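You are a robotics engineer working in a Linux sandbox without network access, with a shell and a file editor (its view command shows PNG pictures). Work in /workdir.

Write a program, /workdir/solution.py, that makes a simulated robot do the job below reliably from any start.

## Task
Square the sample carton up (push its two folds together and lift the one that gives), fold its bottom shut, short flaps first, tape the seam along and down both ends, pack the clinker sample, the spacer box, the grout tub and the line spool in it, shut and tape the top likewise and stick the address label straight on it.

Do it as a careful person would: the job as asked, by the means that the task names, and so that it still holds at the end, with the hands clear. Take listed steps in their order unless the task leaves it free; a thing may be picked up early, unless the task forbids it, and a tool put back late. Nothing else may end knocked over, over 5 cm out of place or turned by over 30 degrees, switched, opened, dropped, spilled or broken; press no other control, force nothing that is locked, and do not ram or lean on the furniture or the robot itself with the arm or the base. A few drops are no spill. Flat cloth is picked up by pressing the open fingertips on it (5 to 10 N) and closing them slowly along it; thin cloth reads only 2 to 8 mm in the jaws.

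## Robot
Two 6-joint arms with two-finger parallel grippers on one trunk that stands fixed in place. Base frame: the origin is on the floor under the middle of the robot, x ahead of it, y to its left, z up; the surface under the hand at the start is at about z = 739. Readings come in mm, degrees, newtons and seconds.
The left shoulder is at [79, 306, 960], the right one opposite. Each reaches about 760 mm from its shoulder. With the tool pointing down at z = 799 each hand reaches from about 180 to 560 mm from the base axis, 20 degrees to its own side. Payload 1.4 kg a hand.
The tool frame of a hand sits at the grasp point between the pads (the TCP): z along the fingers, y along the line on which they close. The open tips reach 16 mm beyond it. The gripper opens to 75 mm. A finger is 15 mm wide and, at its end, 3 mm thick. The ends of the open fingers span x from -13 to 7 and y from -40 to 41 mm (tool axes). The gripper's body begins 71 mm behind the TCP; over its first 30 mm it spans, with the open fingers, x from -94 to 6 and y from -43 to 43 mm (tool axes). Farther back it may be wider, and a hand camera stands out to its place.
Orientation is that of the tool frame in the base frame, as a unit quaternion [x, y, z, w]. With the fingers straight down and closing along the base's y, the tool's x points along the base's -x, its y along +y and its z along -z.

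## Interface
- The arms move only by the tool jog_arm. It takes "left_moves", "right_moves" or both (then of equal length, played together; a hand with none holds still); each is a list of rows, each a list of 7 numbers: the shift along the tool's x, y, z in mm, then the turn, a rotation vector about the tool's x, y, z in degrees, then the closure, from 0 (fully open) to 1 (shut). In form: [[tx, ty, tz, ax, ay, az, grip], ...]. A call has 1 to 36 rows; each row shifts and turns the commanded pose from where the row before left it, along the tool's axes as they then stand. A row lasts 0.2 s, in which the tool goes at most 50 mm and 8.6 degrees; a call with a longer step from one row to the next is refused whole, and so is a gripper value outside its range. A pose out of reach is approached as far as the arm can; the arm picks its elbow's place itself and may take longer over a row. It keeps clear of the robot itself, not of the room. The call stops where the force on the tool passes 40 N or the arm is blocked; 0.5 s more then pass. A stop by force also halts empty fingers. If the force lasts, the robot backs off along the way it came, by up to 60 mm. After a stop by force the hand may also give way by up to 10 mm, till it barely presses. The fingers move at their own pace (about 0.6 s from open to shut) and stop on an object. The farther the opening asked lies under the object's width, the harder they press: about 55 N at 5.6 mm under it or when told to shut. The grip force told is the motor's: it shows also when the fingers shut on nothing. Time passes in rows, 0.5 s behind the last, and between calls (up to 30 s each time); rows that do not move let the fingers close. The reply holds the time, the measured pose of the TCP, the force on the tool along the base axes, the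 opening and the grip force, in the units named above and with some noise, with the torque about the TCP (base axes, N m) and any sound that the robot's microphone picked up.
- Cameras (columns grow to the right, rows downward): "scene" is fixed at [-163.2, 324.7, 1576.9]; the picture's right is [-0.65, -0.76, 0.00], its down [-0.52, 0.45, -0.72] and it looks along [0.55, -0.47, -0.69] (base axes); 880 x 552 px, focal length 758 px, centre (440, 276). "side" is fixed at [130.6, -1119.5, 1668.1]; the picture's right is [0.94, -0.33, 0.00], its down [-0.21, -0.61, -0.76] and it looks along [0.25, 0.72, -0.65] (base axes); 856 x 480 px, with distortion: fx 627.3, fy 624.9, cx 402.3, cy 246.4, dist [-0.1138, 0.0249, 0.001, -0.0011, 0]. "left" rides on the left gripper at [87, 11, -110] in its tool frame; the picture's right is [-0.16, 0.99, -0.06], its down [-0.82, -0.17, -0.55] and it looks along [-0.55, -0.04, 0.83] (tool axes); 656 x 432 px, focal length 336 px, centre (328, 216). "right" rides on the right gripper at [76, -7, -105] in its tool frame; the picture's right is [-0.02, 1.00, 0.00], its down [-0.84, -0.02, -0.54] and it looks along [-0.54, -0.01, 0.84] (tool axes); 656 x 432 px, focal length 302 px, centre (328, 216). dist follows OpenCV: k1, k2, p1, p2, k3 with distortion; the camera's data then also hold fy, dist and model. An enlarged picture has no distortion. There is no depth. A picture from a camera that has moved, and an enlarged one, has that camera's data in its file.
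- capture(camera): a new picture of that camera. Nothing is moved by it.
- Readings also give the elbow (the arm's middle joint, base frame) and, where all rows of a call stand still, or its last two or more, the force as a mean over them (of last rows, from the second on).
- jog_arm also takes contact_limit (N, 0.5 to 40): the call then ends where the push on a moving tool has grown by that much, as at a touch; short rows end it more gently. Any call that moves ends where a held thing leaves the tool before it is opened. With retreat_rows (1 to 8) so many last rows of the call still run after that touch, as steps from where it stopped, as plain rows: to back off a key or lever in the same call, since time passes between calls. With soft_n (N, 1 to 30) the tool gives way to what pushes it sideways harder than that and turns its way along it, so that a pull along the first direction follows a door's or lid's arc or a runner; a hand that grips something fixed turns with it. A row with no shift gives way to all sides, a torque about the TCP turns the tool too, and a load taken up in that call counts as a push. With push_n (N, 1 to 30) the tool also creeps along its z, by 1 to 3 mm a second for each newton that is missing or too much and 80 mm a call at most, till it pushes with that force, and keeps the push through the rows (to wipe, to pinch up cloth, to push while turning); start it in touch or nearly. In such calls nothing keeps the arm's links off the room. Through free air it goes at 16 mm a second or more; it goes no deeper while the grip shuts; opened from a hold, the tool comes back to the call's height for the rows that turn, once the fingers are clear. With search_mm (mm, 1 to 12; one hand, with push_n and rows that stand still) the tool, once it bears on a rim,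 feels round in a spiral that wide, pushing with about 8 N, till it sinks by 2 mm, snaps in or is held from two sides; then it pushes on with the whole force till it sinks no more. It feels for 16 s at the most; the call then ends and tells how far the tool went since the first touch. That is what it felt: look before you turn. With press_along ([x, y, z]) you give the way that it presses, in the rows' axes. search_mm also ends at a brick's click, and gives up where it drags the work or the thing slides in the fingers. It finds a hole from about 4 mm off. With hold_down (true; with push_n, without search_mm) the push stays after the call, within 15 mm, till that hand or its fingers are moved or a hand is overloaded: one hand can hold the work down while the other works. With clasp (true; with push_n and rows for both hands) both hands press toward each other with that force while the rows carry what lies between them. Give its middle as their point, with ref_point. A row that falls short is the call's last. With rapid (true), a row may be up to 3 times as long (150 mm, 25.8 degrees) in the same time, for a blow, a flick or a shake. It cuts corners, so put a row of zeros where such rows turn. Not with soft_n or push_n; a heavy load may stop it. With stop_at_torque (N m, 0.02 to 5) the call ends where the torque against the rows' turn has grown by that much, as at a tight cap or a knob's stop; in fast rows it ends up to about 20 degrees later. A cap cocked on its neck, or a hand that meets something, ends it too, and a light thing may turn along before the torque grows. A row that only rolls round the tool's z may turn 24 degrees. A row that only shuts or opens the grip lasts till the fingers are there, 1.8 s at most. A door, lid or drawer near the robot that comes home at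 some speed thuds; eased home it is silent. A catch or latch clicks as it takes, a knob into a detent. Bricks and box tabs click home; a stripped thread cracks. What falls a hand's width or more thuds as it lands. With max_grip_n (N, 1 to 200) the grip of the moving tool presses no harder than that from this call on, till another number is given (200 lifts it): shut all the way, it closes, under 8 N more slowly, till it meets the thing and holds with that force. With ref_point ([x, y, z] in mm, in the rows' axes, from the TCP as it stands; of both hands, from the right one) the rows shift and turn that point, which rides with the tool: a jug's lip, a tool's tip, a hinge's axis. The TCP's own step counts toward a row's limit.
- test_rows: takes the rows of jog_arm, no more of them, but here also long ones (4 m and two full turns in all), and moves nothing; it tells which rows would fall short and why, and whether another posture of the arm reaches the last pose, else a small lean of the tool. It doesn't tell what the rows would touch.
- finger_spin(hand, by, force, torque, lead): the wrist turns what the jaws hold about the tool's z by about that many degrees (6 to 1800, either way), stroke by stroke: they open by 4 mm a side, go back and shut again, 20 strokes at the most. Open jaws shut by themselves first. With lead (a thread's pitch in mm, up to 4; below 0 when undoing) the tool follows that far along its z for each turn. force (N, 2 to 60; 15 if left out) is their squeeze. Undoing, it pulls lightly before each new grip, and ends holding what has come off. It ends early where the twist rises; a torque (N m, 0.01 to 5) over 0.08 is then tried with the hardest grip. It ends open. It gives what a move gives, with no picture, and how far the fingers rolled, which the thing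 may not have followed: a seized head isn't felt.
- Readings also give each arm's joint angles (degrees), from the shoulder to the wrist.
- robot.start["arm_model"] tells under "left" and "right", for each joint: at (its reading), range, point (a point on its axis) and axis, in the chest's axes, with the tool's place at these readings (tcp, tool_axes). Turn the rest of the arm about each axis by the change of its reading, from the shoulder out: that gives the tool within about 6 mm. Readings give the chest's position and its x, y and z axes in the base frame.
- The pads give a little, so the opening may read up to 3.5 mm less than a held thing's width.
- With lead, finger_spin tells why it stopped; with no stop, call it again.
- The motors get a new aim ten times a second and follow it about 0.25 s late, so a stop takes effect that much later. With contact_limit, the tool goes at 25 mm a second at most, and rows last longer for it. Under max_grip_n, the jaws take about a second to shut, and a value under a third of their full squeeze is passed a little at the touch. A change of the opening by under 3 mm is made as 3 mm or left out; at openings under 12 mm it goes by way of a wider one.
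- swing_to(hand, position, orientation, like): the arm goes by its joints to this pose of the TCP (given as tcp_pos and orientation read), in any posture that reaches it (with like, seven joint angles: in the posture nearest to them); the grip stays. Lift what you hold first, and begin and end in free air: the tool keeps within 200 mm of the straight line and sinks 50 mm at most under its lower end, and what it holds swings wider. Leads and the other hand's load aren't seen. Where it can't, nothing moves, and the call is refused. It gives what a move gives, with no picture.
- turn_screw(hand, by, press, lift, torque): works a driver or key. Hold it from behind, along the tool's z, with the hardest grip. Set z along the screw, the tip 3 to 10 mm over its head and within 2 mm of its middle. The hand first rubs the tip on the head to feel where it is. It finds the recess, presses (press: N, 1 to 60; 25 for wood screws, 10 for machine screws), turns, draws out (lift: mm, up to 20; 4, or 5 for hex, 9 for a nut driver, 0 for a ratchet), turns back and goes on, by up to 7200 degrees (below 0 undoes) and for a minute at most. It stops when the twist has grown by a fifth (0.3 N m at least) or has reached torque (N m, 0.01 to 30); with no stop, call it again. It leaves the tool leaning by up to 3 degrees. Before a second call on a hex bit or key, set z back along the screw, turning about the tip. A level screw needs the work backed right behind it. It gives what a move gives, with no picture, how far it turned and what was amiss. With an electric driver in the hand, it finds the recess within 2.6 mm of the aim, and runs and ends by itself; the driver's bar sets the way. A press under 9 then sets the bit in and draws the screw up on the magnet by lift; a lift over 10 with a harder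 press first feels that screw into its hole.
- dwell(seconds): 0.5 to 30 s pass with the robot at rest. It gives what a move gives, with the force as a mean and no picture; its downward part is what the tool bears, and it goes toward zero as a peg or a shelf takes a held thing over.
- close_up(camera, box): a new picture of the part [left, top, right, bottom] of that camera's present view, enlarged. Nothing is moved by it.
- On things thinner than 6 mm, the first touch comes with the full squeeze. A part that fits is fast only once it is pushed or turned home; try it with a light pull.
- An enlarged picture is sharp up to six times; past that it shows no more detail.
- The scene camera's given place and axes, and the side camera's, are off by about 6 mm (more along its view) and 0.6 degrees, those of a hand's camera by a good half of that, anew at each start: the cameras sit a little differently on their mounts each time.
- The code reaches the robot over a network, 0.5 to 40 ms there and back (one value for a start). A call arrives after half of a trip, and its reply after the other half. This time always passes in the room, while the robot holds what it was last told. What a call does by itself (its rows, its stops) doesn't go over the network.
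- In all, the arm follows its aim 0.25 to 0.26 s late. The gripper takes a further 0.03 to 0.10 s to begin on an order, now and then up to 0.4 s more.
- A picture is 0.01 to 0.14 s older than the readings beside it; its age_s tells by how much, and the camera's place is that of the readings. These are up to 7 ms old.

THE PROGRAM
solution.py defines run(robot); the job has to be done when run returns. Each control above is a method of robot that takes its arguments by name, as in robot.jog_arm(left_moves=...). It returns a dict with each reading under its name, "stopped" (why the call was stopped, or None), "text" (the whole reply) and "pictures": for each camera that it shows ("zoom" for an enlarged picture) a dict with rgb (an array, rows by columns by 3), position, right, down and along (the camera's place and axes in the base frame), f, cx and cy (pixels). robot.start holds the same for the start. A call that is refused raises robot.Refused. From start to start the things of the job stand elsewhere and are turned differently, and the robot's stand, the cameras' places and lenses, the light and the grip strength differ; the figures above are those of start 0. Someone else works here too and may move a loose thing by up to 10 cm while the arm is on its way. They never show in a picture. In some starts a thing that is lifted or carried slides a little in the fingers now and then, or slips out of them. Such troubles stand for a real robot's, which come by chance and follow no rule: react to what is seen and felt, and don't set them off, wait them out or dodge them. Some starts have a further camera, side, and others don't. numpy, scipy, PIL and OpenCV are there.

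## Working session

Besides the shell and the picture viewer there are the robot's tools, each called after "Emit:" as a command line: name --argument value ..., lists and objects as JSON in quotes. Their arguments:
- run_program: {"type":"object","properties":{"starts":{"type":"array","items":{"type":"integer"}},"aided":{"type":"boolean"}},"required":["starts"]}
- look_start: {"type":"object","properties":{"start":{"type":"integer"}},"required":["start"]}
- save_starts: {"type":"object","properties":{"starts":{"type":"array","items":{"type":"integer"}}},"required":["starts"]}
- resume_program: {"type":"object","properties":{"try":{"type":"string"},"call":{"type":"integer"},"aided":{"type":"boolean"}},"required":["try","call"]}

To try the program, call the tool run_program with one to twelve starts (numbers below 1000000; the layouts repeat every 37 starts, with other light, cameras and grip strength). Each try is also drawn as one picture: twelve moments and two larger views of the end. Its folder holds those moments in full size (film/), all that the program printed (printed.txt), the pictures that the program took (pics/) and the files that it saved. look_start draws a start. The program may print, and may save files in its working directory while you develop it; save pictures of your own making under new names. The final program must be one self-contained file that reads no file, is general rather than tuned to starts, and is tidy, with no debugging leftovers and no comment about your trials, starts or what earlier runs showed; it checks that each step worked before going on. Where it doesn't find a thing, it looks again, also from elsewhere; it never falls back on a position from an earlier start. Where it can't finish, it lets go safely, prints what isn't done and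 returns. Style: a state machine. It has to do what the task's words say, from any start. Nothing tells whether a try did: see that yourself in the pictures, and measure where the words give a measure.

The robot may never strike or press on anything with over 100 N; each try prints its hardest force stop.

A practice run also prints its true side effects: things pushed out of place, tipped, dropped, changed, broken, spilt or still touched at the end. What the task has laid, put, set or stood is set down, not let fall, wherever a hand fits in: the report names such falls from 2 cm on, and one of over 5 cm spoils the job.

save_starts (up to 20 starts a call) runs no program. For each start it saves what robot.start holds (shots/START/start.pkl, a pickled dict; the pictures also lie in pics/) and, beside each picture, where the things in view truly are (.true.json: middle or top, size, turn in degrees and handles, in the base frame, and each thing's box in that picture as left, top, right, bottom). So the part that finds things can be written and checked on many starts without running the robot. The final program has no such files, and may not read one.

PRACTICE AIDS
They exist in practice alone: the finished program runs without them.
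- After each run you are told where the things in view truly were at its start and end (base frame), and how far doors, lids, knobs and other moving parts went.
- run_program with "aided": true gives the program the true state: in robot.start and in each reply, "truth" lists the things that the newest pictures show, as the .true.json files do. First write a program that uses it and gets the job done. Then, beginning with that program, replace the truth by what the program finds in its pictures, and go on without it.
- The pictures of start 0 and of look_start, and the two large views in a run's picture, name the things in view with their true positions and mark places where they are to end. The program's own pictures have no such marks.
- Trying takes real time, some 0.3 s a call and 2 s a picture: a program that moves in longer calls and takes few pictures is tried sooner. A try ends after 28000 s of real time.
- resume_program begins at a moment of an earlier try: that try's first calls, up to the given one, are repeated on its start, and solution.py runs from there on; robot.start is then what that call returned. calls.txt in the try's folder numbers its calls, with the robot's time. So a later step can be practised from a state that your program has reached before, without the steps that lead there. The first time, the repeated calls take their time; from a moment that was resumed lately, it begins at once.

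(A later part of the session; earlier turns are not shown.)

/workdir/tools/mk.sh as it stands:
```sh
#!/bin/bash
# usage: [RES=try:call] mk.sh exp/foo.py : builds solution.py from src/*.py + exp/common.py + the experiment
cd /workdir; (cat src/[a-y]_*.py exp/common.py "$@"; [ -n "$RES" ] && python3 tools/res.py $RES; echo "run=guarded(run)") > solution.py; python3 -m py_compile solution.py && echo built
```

```bash
cd /workdir && ls -la . src exp tools && ls runs | tail -20
```

```text
.:
total 80
drwxr-xr-x 11 agent agent  4096 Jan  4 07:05 .
drwxr-xr-x 22 root  root   4096 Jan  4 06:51 ..
drwxr-xr-x  2 agent agent  4096 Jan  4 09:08 __pycache__
drwxr-xr-x  2 agent agent  4096 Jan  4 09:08 exp
drwxr-xr-x  2 agent agent  4096 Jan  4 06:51 pics
drwxr-xr-x 58 agent agent  4096 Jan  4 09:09 runs
drwxr-xr-x 42 agent agent  4096 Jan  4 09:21 shots
-rw-r--r--  1 agent agent 23166 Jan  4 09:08 solution.py
drwxr-xr-x  2 agent agent  4096 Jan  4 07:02 src
drwxr-xr-x  3 agent agent  4096 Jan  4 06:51 start0
drwxr-xr-x  2 agent agent  4096 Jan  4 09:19 tmp
drwxr-xr-x  2 agent agent  4096 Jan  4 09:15 tools

exp:
total 152
drwxr-xr-x  2 agent agent 4096 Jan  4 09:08 .
drwxr-xr-x 11 agent agent 4096 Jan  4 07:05 ..
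-rw-r--r--  1 agent agent 6082 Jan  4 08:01 common.py
-rw-r--r--  1 agent agent  576 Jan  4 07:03 e1.py
-rw-r--r--  1 agent agent 1141 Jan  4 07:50 e10.py
-rw-r--r--  1 agent agent 1251 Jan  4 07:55 e11.py
-rw-r--r--  1 agent agent 2645 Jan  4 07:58 e12.py
-rw-r--r--  1 agent agent 1705 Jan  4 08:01 e13.py
-rw-r--r--  1 agent agent 1328 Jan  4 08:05 e14.py
-rw-r--r--  1 agent agent 1636 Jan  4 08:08 e15.py
-rw-r--r--  1 agent agent 1953 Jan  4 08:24 e16.py
-rw-r--r--  1 agent agent 2055 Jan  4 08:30 e17.py
-rw-r--r--  1 agent agent  958 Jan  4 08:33 e18.py
-rw-r--r--  1 agent agent 1934 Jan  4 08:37 e19.py
-rw-r--r--  1 agent agent  254 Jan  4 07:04 e2.py
-rw-r--r--  1 agent agent 1289 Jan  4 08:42 e20.py
-rw-r--r--  1 agent agent 1121 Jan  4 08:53 e21.py
-rw-r--r--  1 agent agent  869 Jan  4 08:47 e22.py
-rw-r--r--  1 agent agent 1276 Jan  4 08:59 e23.py
-rw-r--r--  1 agent agent 1027 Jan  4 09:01 e24.py
-rw-r--r--  1 agent agent 1084 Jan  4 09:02 e25.py
-rw-r--r--  1 agent agent 1085 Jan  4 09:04 e26.py
-rw-r--r--  1 agent agent 1265 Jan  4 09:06 e27.py
-rw-r--r--  1 agent agent 1255 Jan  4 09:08 e28.py
-rw-r--r--  1 agent agent 1203 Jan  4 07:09 e3.py
-rw-r--r--  1 agent agent 1893 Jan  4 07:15 e4.py
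-rw-r--r--  1 agent agent  849 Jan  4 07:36 e5.py
-rw-r--r--  1 agent agent  942 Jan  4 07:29 e6.py
-rw-r--r--  1 agent agent  818 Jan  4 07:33 e7.py
-rw-r--r--  1 agent agent 1461 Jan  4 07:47 e8.py
-rw-r--r--  1 agent agent 1354 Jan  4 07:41 e9.py
-rw-r--r--  1 agent agent 1328 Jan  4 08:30 fl.py
-rw-r--r--  1 agent agent  738 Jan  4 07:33 gun.py
-rw-r--r--  1 agent agent  594 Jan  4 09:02 lk.py
-rw-r--r--  1 agent agent  587 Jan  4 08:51 pv.py
-rw-r--r--  1 agent agent 2330 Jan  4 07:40 sq.py
-rw-r--r--  1 agent agent  835 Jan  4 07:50 tipm.py

src:
total 32
drwxr-xr-x  2 agent agent 4096 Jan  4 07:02 .
drwxr-xr-x 11 agent agent 4096 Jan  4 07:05 ..
-rw-r--r--  1 agent agent 2576 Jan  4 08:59 a_base.py
-rw-r--r--  1 agent agent 8961 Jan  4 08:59 b_arm.py
-rw-r--r--  1 agent agent 4275 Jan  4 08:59 c_rig.py

tools:
total 68
drwxr-xr-x  2 agent agent 4096 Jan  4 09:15 .
drwxr-xr-x 11 agent agent 4096 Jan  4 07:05 ..
-rw-r--r--  1 agent agent 1626 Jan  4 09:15 ba0.py
-rw-r--r--  1 agent agent 2148 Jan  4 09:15 ba1.py
-rw-r--r--  1 agent agent  947 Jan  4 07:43 body.py
-rw-r--r--  1 agent agent 1413 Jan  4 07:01 cam.py
-rw-r--r--  1 agent agent 2064 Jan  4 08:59 dry.py
-rw-r--r--  1 agent agent  658 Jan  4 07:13 fitk.py
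-rwxr-xr-x  1 agent agent  178 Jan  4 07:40 last.sh
-rwxr-xr-x  1 agent agent  306 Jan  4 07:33 mk.sh
-rwxr-xr-x  1 agent agent  719 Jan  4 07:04 mont.py
-rw-r--r--  1 agent agent  570 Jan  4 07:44 r2.py
-rw-r--r--  1 agent agent 1114 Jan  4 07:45 r3.py
-rw-r--r--  1 agent agent  448 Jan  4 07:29 reach.py
-rw-r--r--  1 agent agent  236 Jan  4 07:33 res.py
-rw-r--r--  1 agent agent 1045 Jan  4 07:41 tops.py
-rw-r--r--  1 agent agent  305 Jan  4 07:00 truth.py
039_start4
040_start4
041_start4
042_start4
043_start4
044_start4
045_start4
046_start4
047_start4
048_start4
049_start4
050_start4
051_start4
052_start4
053_start4
054_start4
055_start4
056_start23
056_start3
056_start8
```

```bash
cd /workdir && cat src/a_base.py src/b_arm.py src/c_rig.py exp/common.py
```

```text
import functools
import itertools
import math

import cv2
import numpy as np
from scipy import ndimage, optimize
from scipy.spatial.transform import Rotation

X, Y, Z = np.eye(3)
SIDES = ("left", "right")


class Trouble(Exception):
    """A step did not work out."""


# ---------------------------------------------------------------- geometry

def vec(*values):
    return np.array(values, float)


def norm(v):
    return float(np.linalg.norm(v))


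def unit(v):
    v = np.asarray(v, float)
    return v / np.linalg.norm(v, axis=-1, keepdims=True)


def wrap(angle, period=360.0):
    return (angle + period / 2) % period - period / 2


def sin(angle):
    return math.sin(math.radians(angle))


def cos(angle):
    return math.cos(math.radians(angle))


def atan2(y, x):
    return math.degrees(math.atan2(y, x))


def heading(v):
    return atan2(v[1], v[0])


def rot(turn):
    """Rotation matrix of a rotation vector in degrees."""
    return cv2.Rodrigues(np.radians(np.asarray(turn, float)))[0]


def turn_of(matrix):
    """Rotation vector in degrees of a rotation matrix or pose."""
    return Rotation.from_matrix(matrix[:3, :3]).as_rotvec(degrees=True)


def pose(position=(0, 0, 0), axes=None):
    out = np.eye(4)
    out[:3, 3] = position
    if axes is not None:
        out[:3, :3] = axes[:3, :3]
    return out


def inverse(frame):
    return pose(-frame[:3, :3].T @ frame[:3, 3], frame[:3, :3].T)


def apply(frame, points):
    return np.asarray(points, float) @ frame[:3, :3].T + frame[:3, 3]


def shifted(frame, by):
    """The pose moved along the axes that it is given in."""
    return pose(frame[:3, 3] + by, frame)


def about(point, turn):
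    """The motion that turns by a rotation vector about a point."""
    point, matrix = np.asarray(point, float), rot(turn)
    return pose(point - matrix @ point, matrix)


def axes_zx(z, x):
    """Axes with the given z and with x as near to the given one as can be."""
    z = unit(z)
    y = unit(np.cross(z, x))
    return np.column_stack([np.cross(y, z), y, z])


def blend(a, b, share):
    turn = turn_of(a[:3, :3].T @ b[:3, :3])
    return pose(a[:3, 3] + share * (b[:3, 3] - a[:3, 3]), a[:3, :3] @ rot(share * turn))


def gap(a, b):
    """Distance and angle between two poses."""
    return norm(a[:3, 3] - b[:3, 3]), norm(turn_of(a[:3, :3].T @ b[:3, :3]))


def pointing(yaw, pitch=0.0, roll=0.0):
    """Tool axes: fingers down, then raised by pitch toward the heading yaw, rolled about themselves."""
    return rot(yaw * Z) @ rot(-pitch * Y) @ np.diag([-1.0, 1.0, -1.0]) @ rot(roll * Z)


# ---------------------------------------------------------------- arm model

class Chain:
    """Kinematics of one arm: a turntable, three parallel pitch joints, a wrist yaw and a roll."""

    USED = [0, 1, 3, 4, 5, 6]
    STIFFNESS = vec(80, 80, 80, 10, 10, 10)

    def __init__(self, model, chest):
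        self.at = np.array(model["at"])[self.USED]
        self.range = np.array(model["range"])[self.USED]
        self.point = np.array(model["point"])[self.USED] + chest
        self.axis = unit(np.array(model["axis"])[self.USED])
        self.tool = pose(np.array(model["tcp"]) + chest,
                         Rotation.from_matrix(np.array(model["tool_axes"]).T).as_matrix())
        upright = vec(0, 0, 90, 90, 90, 0)
        links = self.links(upright)
        self.tool = links[-1] @ self.tool
        self.point = np.array([apply(link, p) for link, p in zip(links, self.point)])
        self.axis = np.array([link[:3, :3] @ a for link, a in zip(links, self.axis)])
        self.at = upright
        self.foot = self.point[0]
        wrist = vec(self.point[5][0], self.foot[1], self.point[4][2])
        self.wrist_in_tool = apply(inverse(self.tool), wrist)
        self.wrist_drop = self.point[3][2] - wrist[2]
        upper, fore = self.point[2] - self.point[1], self.point[3] - self.point[2]
        self.upper, self.fore = norm(upper), norm(fore)
        self.fore_lean = atan2(fore[0], fore[2])
        self.sense = np.sign([self.axis[0][2], self.axis[4][0], self.axis[5][2]])

    def links(self, joints):
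        """The motion of each link from the reference posture, for one posture or a stack of them."""
        change = np.radians(np.asarray(joints) - self.at)
        out, total = [], np.eye(4)
        for k, (point, axis) in enumerate(zip(self.point, self.axis)):
            twist = np.zeros((4, 4))
            twist[:3, :3] = [[0, -axis[2], axis[1]], [axis[2], 0, -axis[0]], [-axis[1], axis[0], 0]]
            twist[:3, 3] = -twist[:3, :3] @ point
            angle = change[..., k, None, None]
            total = total @ (np.eye(4) + np.sin(angle) * twist + (1 - np.cos(angle)) * (twist @ twist))
            out.append(total)
        return out

    def forward(self, joints):
        return self.links(joints)[-1] @ self.tool

    def jacobian(self, joints, point):
        """Columns: speed of a point (mm/rad) and spin of the tool for each joint."""
        links = self.links(joints)
        axes = np.array([link[:3, :3] @ a for link, a in zip(links, self.axis)])
        places = np.array([apply(link, p) for link, p in zip(links, self.point)])
        return np.vstack([np.cross(axes, point - places).T, axes.T])

    def pressing(self, tool, *pushes):
        """The pose to command so that the soft arm stands at the tool pose and exerts forces (point, force, ...)."""
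        joints = self.solve(tool)[0]
        torques = sum(self.jacobian(joints, point)[:3].T @ force for point, force in zip(pushes[::2], pushes[1::2]))
        return self.forward(joints + np.degrees(torques / 1000 / self.STIFFNESS))

    def solve(self, tool):
        """Joint angles for a tool pose, and the degrees left to the nearest limit (below 0: out of reach)."""
        wrist = apply(tool, self.wrist_in_tool)
        yaw = heading(wrist - self.foot)
        c, s = cos(yaw), sin(yaw)
        m = np.array([[c, s, 0], [-s, c, 0], [0, 0, 1]]) @ tool[:3, :3] @ self.tool[:3, :3].T
        side = math.degrees(math.asin(max(-1.0, min(1.0, -m[1, 2]))))
        pitch, roll = atan2(m[0, 2], m[2, 2]), atan2(m[1, 0], m[1, 1])
        out = math.hypot(*(wrist - self.foot)[:2]) - (self.point[1][0] - self.foot[0]) + self.wrist_drop * sin(pitch)
        up = wrist[2] - self.point[1][2] + self.wrist_drop * cos(pitch)
        span = math.hypot(out, up)
        beyond = max(0.0, span - self.upper - self.fore)
        bend = (span ** 2 - self.upper ** 2 - self.fore ** 2) / (2 * self.upper * self.fore)
        bend = math.degrees(math.acos(max(-1.0, min(1.0, bend))))
        shoulder = atan2(out, up) - atan2(self.fore * sin(bend), self.upper + self.fore * cos(bend))
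        elbow = bend - self.fore_lean
        joints = self.at + vec(yaw * self.sense[0], shoulder, elbow, pitch - shoulder - elbow,
                               side * self.sense[1], roll * self.sense[2])
        spare = min((joints - self.range[:, 0]).min(), (self.range[:, 1] - joints).min(), bend - 12 - beyond)
        return joints, float(spare)

    def balls(self, joints, hand):
        """The hand's balls (given in the tool frame), the wrist and the arm as balls in the base frame."""
        links = self.links(joints)
        motor = apply(self.tool, self.wrist_in_tool) + 60 * X
        parts = [(links[5] @ self.tool, hand),
                 (links[3], string_of_balls(motor, self.point[3], 33, 3)),
                 (links[2], string_of_balls(self.point[3], self.point[2], 33, 8)),
                 (links[1], string_of_balls(self.point[2], (self.point[1] + self.point[2]) / 2, 45, 3))]
        return np.concatenate([carried(link, balls) for link, balls in parts], axis=-2)


def string_of_balls(start, end, radius, count):
    return np.array([(*p, radius) for p in np.linspace(start, end, count)])


def carried(frame, balls):
    """Balls (x, y, z, radius) moved by a pose or by each of a stack of poses."""
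    centres = balls[:, :3] @ np.swapaxes(frame[..., :3, :3], -1, -2) + frame[..., None, :3, 3]
    return np.concatenate([centres, np.broadcast_to(balls[:, 3:], (*centres.shape[:-1], 1))], axis=-1)


@functools.lru_cache(maxsize=None)
def hand_balls(width):
    """Camera, motor, palm and fingers as balls in the tool frame."""
    balls = [(85, 0, -115, 17), (55, 0, -115, 6), (30, 0, -115, 6), (5, 0, -115, 6)]
    balls += [(-44, 0, z, 31) for z in (-115, -145, -175)]
    balls += [(x, y, -78, 14) for x in (-80, -44, -8) for y in (-36, 0, 36)]
    for way in (-1, 1):
        for back in (0, 0.25, 0.5, 0.75, 1):
            radius = 2 + 10 * back
            balls += [(x, way * (width / 2 + radius), 14 - 68 * back, radius)
                      for x in np.linspace(-11 - 71 * back, 7 - radius, 2 + int(2 * back))]
    return np.array(balls, float)


class Block:
    """An obstacle: a box whose upright edges may be rounded."""

    def __init__(self, frame, size, rounding=0.0):
        self.frame, self.half, self.rounding = frame, np.asarray(size, float) / 2, rounding

    def distance(self, points):
        out = np.abs((points - self.frame[:3, 3]) @ self.frame[:3, :3]) - self.half
        x, y, z = out[..., 0] + self.rounding, out[..., 1] + self.rounding, out[..., 2]
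        side = np.hypot(np.maximum(x, 0), np.maximum(y, 0)) + np.minimum(np.maximum(x, y), 0) - self.rounding
        return np.hypot(np.maximum(side, 0), np.maximum(z, 0)) + np.minimum(np.maximum(side, z), 0)


TRUNK = [Block(pose((-40, 0, 430)), (400, 1200, 860)),
         Block(pose((62, 300, 900)), (150, 150, 230), 75), Block(pose((62, -300, 900)), (150, 150, 230), 75)]


def block_clearance(balls, blocks):
    return np.min([(block.distance(balls[..., :3]) - balls[..., 3]).min(axis=-1) for block in blocks], axis=0)


def ball_clearance(balls, others):
    a, b = balls[..., :3], others[:, :3]
    square = (a ** 2).sum(-1)[..., None] + (b ** 2).sum(-1) - 2 * a @ b.T
    return (np.sqrt(np.maximum(square, 0)) - balls[..., 3:] - others[:, 3]).min(axis=(-1, -2))


def route(chain, start, goal, clearance, margin=30.0):
    """Postures of a free way between two postures, by up to two stations; None where none is found."""
    lever = vec(7, 7, 6, 4, 3, 2)
    ends = clearance(np.array([start, goal])) - 2

    def length(a, b):
        return np.linalg.norm((a - b) * lever, axis=-1)

    def leg(a, b):
        return np.linspace(a, b, int(length(a, b) / 20) + 2)[1:]

    def free(postures):
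        near = [room + 0.15 * length(postures, end) for room, end in zip(ends, (start, goal))]
        return clearance(postures) >= np.minimum(margin, np.minimum(*near))

    if free(leg(start, goal)).all():
        return leg(start, goal)
    random = np.random.default_rng(0)
    low, high = chain.range[:, 0] + 5, chain.range[:, 1] - 5
    low[2] = 28
    for count in (150, 700):
        stations = start + np.clip(random.uniform(-0.5, 1.5, (count, 1)), 0, 1) * (goal - start)
        stations += (random.normal(0, 20, (count, 6)) - vec(0, 12, 0, 0, 0, 0)) * random.uniform(0.2, 1.5, (count, 1))
        stations = np.clip(stations, low, high)
        stations = stations[free(stations)]
        first = [s for s in stations if free(leg(start, s)).all()]
        last = [s for s in stations if free(leg(s, goal)).all()]
        pairs = sorted(itertools.product(first, last), key=lambda p: length(start, p[0]) + length(*p) + length(p[1], goal))
        for a, b in pairs[:60] + pairs[60::max(1, len(pairs) // 400)]:
            if free(leg(a, b)).all():
                return np.vstack([leg(start, a), leg(a, b), leg(b, goal)])
    return None


# ---------------------------------------------------------------- motion

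class Hand:
    def __init__(self, side, chain):
        self.side, self.chain = side, chain
        self.grip = 0.0
        self.aim = None
        self.load = np.zeros((0, 4))

    def shape(self):
        return np.vstack([hand_balls(round(max(self.width, 75 * (1 - self.grip)))), self.load])

    def take(self, reply):
        s = self.side
        self.read = pose(reply[s + "_tcp_pos"], Rotation.from_quat(reply[s + "_orientation"]).as_matrix())
        self.joints = np.array(reply[s + "_joint angles"])[Chain.USED]
        self.force = np.array(reply.get(s + "_mean force", reply[s + "_wrist_force"]))
        self.torque = np.array(reply[s + "_wrist_torque"])
        self.width = reply[s + "_gripper_width"]


class Rig:
    def __init__(self, robot):
        self.robot = robot
        start = robot.start
        model = start["arm_model"]
        self.left, self.right = (Hand(s, Chain(model[s], vec(0, 0, 960))) for s in SIDES)
        self.hands = {"left": self.left, "right": self.right}
        self.blocks = {}
        self.take(start)
        for hand in self.hands.values():
            hand.aim = hand.read.copy()
            hand.grip = 0.0 if hand.width > 70 else 1.0

    def take(self, reply):
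        self.reply = reply
        if "left_tcp_pos" in reply:
            for hand in self.hands.values():
                hand.take(reply)
        return reply

    def go(self, left=None, right=None, step=35.0, turn=7.0, lg=None, rg=None, hold=0, **options):
        paths = {s: (p if isinstance(p, list) else [p]) for s, p in zip(SIDES, (left, right)) if p is not None}
        for s, g in zip(SIDES, (lg, rg)):
            if g is not None:
                self.hands[s].grip = g
                paths.setdefault(s, [self.hands[s].aim] * max([1] + [len(p) for p in paths.values()]))
        dense = {s: [self.hands[s].aim] for s in paths}
        for k in range(len(next(iter(paths.values())))):
            gaps = [gap(dense[s][-1], paths[s][k]) for s in paths]
            n = max(1, *(math.ceil(max(d / step, a / turn)) for d, a in gaps))
            for s in paths:
                a = dense[s][-1]
                dense[s] += [blend(a, paths[s][k], (i + 1) / n) for i in range(n)]
        for s in paths:
            dense[s] += [dense[s][-1]] * hold
            for tool in dense[s][1:]:
                joints, spare = self.hands[s].chain.solve(tool)
                if spare < 0:
                    raise Trouble(f"the {s} hand cannot reach {tool[:3, 3].round()} {joints.round()} {spare:.1f}")
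        total = len(next(iter(dense.values()))) - 1
        for first in range(0, total, 36):
            rows = {}
            for s, d in dense.items():
                part = d[first:first + 37]
                steps = [inverse(a) @ b for a, b in zip(part, part[1:])]
                rows[s + "_moves"] = [[*map(float, m[:3, 3]), *map(float, turn_of(m)), float(self.hands[s].grip)] for m in steps]
                self.hands[s].aim = part[-1]
            if not OFFLINE:
                verdict = self.robot.test_rows(**rows)["text"]
                if "fall short" in verdict:
                    raise Trouble(verdict)
            reply = self.take(self.robot.jog_arm(**rows, **options))
            if reply["stopped"]:
                print("STOPPED", reply["stopped"])
                for s in paths:
                    self.hands[s].aim = self.hands[s].read.copy()
                break
        return reply

    def clearance(self, hand, joints):
        other = self.left if hand is self.right else self.right
        balls = hand.chain.balls(joints, hand.shape())
        return np.min([block_clearance(balls, self.blocks.values()), block_clearance(balls[..., :-3, :], TRUNK),
                       ball_clearance(balls, other.chain.balls(other.joints, other.shape()))], axis=0)

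    def travel(self, hand, tool, grip=None):
        if grip is not None:
            hand.grip = grip
        way = route(hand.chain, hand.chain.solve(hand.aim)[0], hand.chain.solve(tool)[0], lambda q: self.clearance(hand, q))
        if way is None:
            raise Trouble("no free way")
        return self.go(**{hand.side: list(hand.chain.forward(way[:-1])) + [tool]})

np.set_printoptions(precision=1, suppress=True, linewidth=200)
from PIL import Image
import pickle, builtins
_log=[None]
def print(*a):
    if __name__=='solution' and not _log[0] and OFFLINE: return builtins.print(*a)
    if _log[0] is None: _log[0]=open('log.txt','w')
    builtins.print(*a,file=_log[0],flush=True)
import os
OFFLINE=os.path.exists('tools/mk.sh')
def I(v): return '('+' '.join(str(int(round(x))) for x in v)+')'
def show(rig, tag='', sides=SIDES, q=False):
    o=[f'#{rig.robot._n+CALL0-1}', tag]
    for s in sides:
        h=rig.hands[{'l':'left','r':'right'}[s[0]]]
        o+=[s[0].upper()+I(h.read[:3,3])+' e'+I(h.read[:3,3]-h.aim[:3,3])+' a'+I(turn_of(h.read[:3,:3]@h.aim[:3,:3].T))+' F'+I(h.force)+f' w{h.width:.0f}'+(' q'+I(h.joints) if q else '')]
    print(*o)
    known=('left_','right_','chest','clock','stopped','text','truth','pictures','left joints allow','right joints allow')
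    for k,v in rig.reply.items():
        if not k.startswith(known) and k!='arm_model' and 'left_tcp_pos' in rig.reply: print('   >>',k,v)
def truth(rig):
    return {t['name']:t for t in rig.reply.get('truth',[])}
def oracle(T):
    """box frame (z to bottom flaps, y to left wall, x to back wall), wall angle, flap angles"""
    P={k[14:]:v for k,v in T.items() if k.startswith('sample carton ')}
    th=[P[k]['now'] if k!='back wall' else 180-P[k]['now'] for k in P if k.endswith('wall')]
    th=th[0] if th else LAST.get('th',90); LAST['th']=th
    d=vec(sin(th),-cos(th),0); n=vec(cos(th),sin(th),0)
    W={'front':(-82*X,X,Y),'back':(82*X,-X,Y),'left':(110*Y+2*n,-n,d),'right':(-110*Y-2*n,n,d)}
    W['front']=(-80*d-2*X,X,Y); W['back']=(80*d+2*X,-X,Y)
    m,w=[],[]
    if 'sample carton' in T: m+=[W['front'][0]]; w+=[T['sample carton']['centre']]
    for k,v in P.items():
        k=k.split()
        if k[0]=='inside': continue
        c,inw,_=W[k[0]]
        if k[1]=='wall': m+=[c,c+60*Z]; w+=[v['centre'],np.array(v['centre'])+60*np.array(v['axis'])]
        else:
            e=Z if k[1]=='bottom' else -Z; pv=c+e*(46.5 if k[0] in SIDES else 50.5); f=v['now']
            m+=[pv,pv+40*(e*cos(f)+inw*sin(f)),pv+60*np.cross(e,inw)]; w+=[v['pivot'],v['centre'],np.array(v['pivot'])+60*np.array(v['axis'])]
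    if len(m)<3: return None,th,{}
    m,w=np.array(m),np.array(w,float); A=Rotation.align_vectors(w-w.mean(0),m-m.mean(0))[0].as_matrix()
    return pose(w.mean(0)-A@m.mean(0),A),th,{k[:-5]:v['now'] for k,v in P.items() if k.endswith('flap')}
LAST={}
def cstate(rig,tag=''):
    B,th,F=oracle(truth(rig)); g=lambda n: str(int(round(F[n]))) if n in F else '?'
    if B is None: return print('   C unseen')
    print('   C',tag,I(B[:3,3]),'yaw',round(heading(B[:3,1])-90),'tilt',round(atan2(B[2,0],B[2,2])),round(atan2(B[2,1],1)),'W',round(th),'bot',*[g(w+' bottom') for w in ('left','right','front','back')],'top',*[g(w+' top') for w in ('left','right','front','back')])
    return B
def snap(rig,cam,name=None,box=None):
    r=rig.robot.close_up(camera=cam,box=box) if box else rig.robot.capture(camera=cam)
    rig.take(r)
    p=r['pictures']['zoom' if box else cam]
    if name: Image.fromarray(p['rgb']).save(name+'.png')
    return p

def tipat(p,R,tip=vec(0,0,16)): return pose(np.array(p)-R@tip,R)

_take=Rig.take
def _logtake(self,reply):
    _take(self,reply)
    if 'left_tcp_pos' in reply and self.left.aim is not None and not reply['stopped'] and not OFFLINE:
        with open('joints.txt','a') as f:
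            for i,h in enumerate(self.hands.values()): builtins.print(self.robot._n+CALL0-1,i,*np.round(np.r_[h.chain.solve(h.aim)[0],h.joints,h.force,h.torque],2),file=f)
    return reply
Rig.take=_logtake
def zoom(rig,cam,P,name,half=120):
    c=CAMS.get(cam) or CAMS.setdefault(cam,snap(rig,cam)); d=np.array(P)-c['position']; z=d@c['along']
    u=c['cx']+c['f']*(d@c['right'])/z; w=c['cy']+c['f']*(d@c['down'])/z; r=c['f']*half/z; H,W=c['rgb'].shape[:2]
    return snap(rig,cam,name,[int(max(0,u-r*1.6)),int(max(0,w-r)),int(min(W,u+r*1.6)),int(min(H,w+r))])
CAMS={}
def guarded(f):
    def run(robot):
        robot.start.setdefault('arm_model',MODEL)
        try: f(robot)
        except Exception as e:
            if OFFLINE: raise
            import traceback; print(''.join(traceback.format_exc().splitlines(True)[-9:]))
    return run
MODEL={'left': {'at': [-16.59, 6.79, 0.0, 104.53, 69.06, 90.82, -16.64], 'range': [[-148.0, 173.0], [-88.0, 118.0], [0.0, 0.0], [2.0, 175.0], [-88.0, 88.0], [2.0, 178.0], [-118.0, 118.0]], 'point': [[60.0, 300.0, -40.9], [79.2, 305.7, 0.0], [79.2, 305.7, 0.0], [109.1, 314.6, 262.1], [348.7, 386.0, 228.9], [386.1, 397.2, 154.7], [347.9, 386.3, 119.7]], 'axis': [[0.0, 0.0, -1.0], [-0.2856, 0.9584, 0.0], [0.0, 0.0, 0.0], [-0.2856, 0.9584, 0.0], [-0.2856, 0.9584, 0.0], [0.9583, 0.2856, -0.0068], [0.0106, -0.0119, 0.9999]], 'slides': [False, False, False, False, False, False, False], 'tcp': [302.5, 387.9, -10.9], 'tool_axes': [[-0.9999, 0.0007, 0.0106], [0.0009, 0.9999, 0.0119], [-0.0106, 0.0119, -0.9999]]}, 'right': {'at': [7.01, 1.57, 0.0, 108.83, 69.57, 89.65, 7.08], 'range': [[-148.0, 173.0], [-88.0, 118.0], [0.0, 0.0], [2.0, 175.0], [-88.0, 88.0], [2.0, 178.0], [-118.0, 118.0]], 'point': [[60.0, -300.0, -40.9], [79.8, -297.5, 0.0], [79.8, -297.5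, 0.0], [87.0, -296.7, 263.9], [335.7, -266.1, 234.8], [374.9, -261.3, 160.8], [335.7, -265.9, 125.5]], 'axis': [[0.0, 0.0, 1.0], [-0.122, 0.9925, 0.0], [0.0, 0.0, 0.0], [-0.122, 0.9925, 0.0], [-0.122, 0.9925, 0.0], [-0.9925, -0.122, -0.0007], [-0.0001, 0.0061, -1.0]], 'slides': [False, False, False, False, False, False, False], 'tcp': [291.7, -265.0, -5.5], 'tool_axes': [[-1.0, 0.0012, 0.0001], [0.0012, 1.0, 0.0061], [-0.0001, 0.0061, -1.0]]}}
def jpath(H,T,n=8,frm=None):
    a=H.chain.solve(H.aim if frm is None else frm)[0]; b=H.chain.solve(T)[0]
    return [H.chain.forward(a+(b-a)*(i+1)/n) for i in range(n-1)]+[T]
RESUME=None; CALL0=0
_init=Rig.__init__
def _rinit(self,robot):
    _init(self,robot)
    if RESUME:
        for h,q in zip(self.hands.values(),RESUME): h.aim=h.chain.forward(np.array(q))
Rig.__init__=_rinit
```

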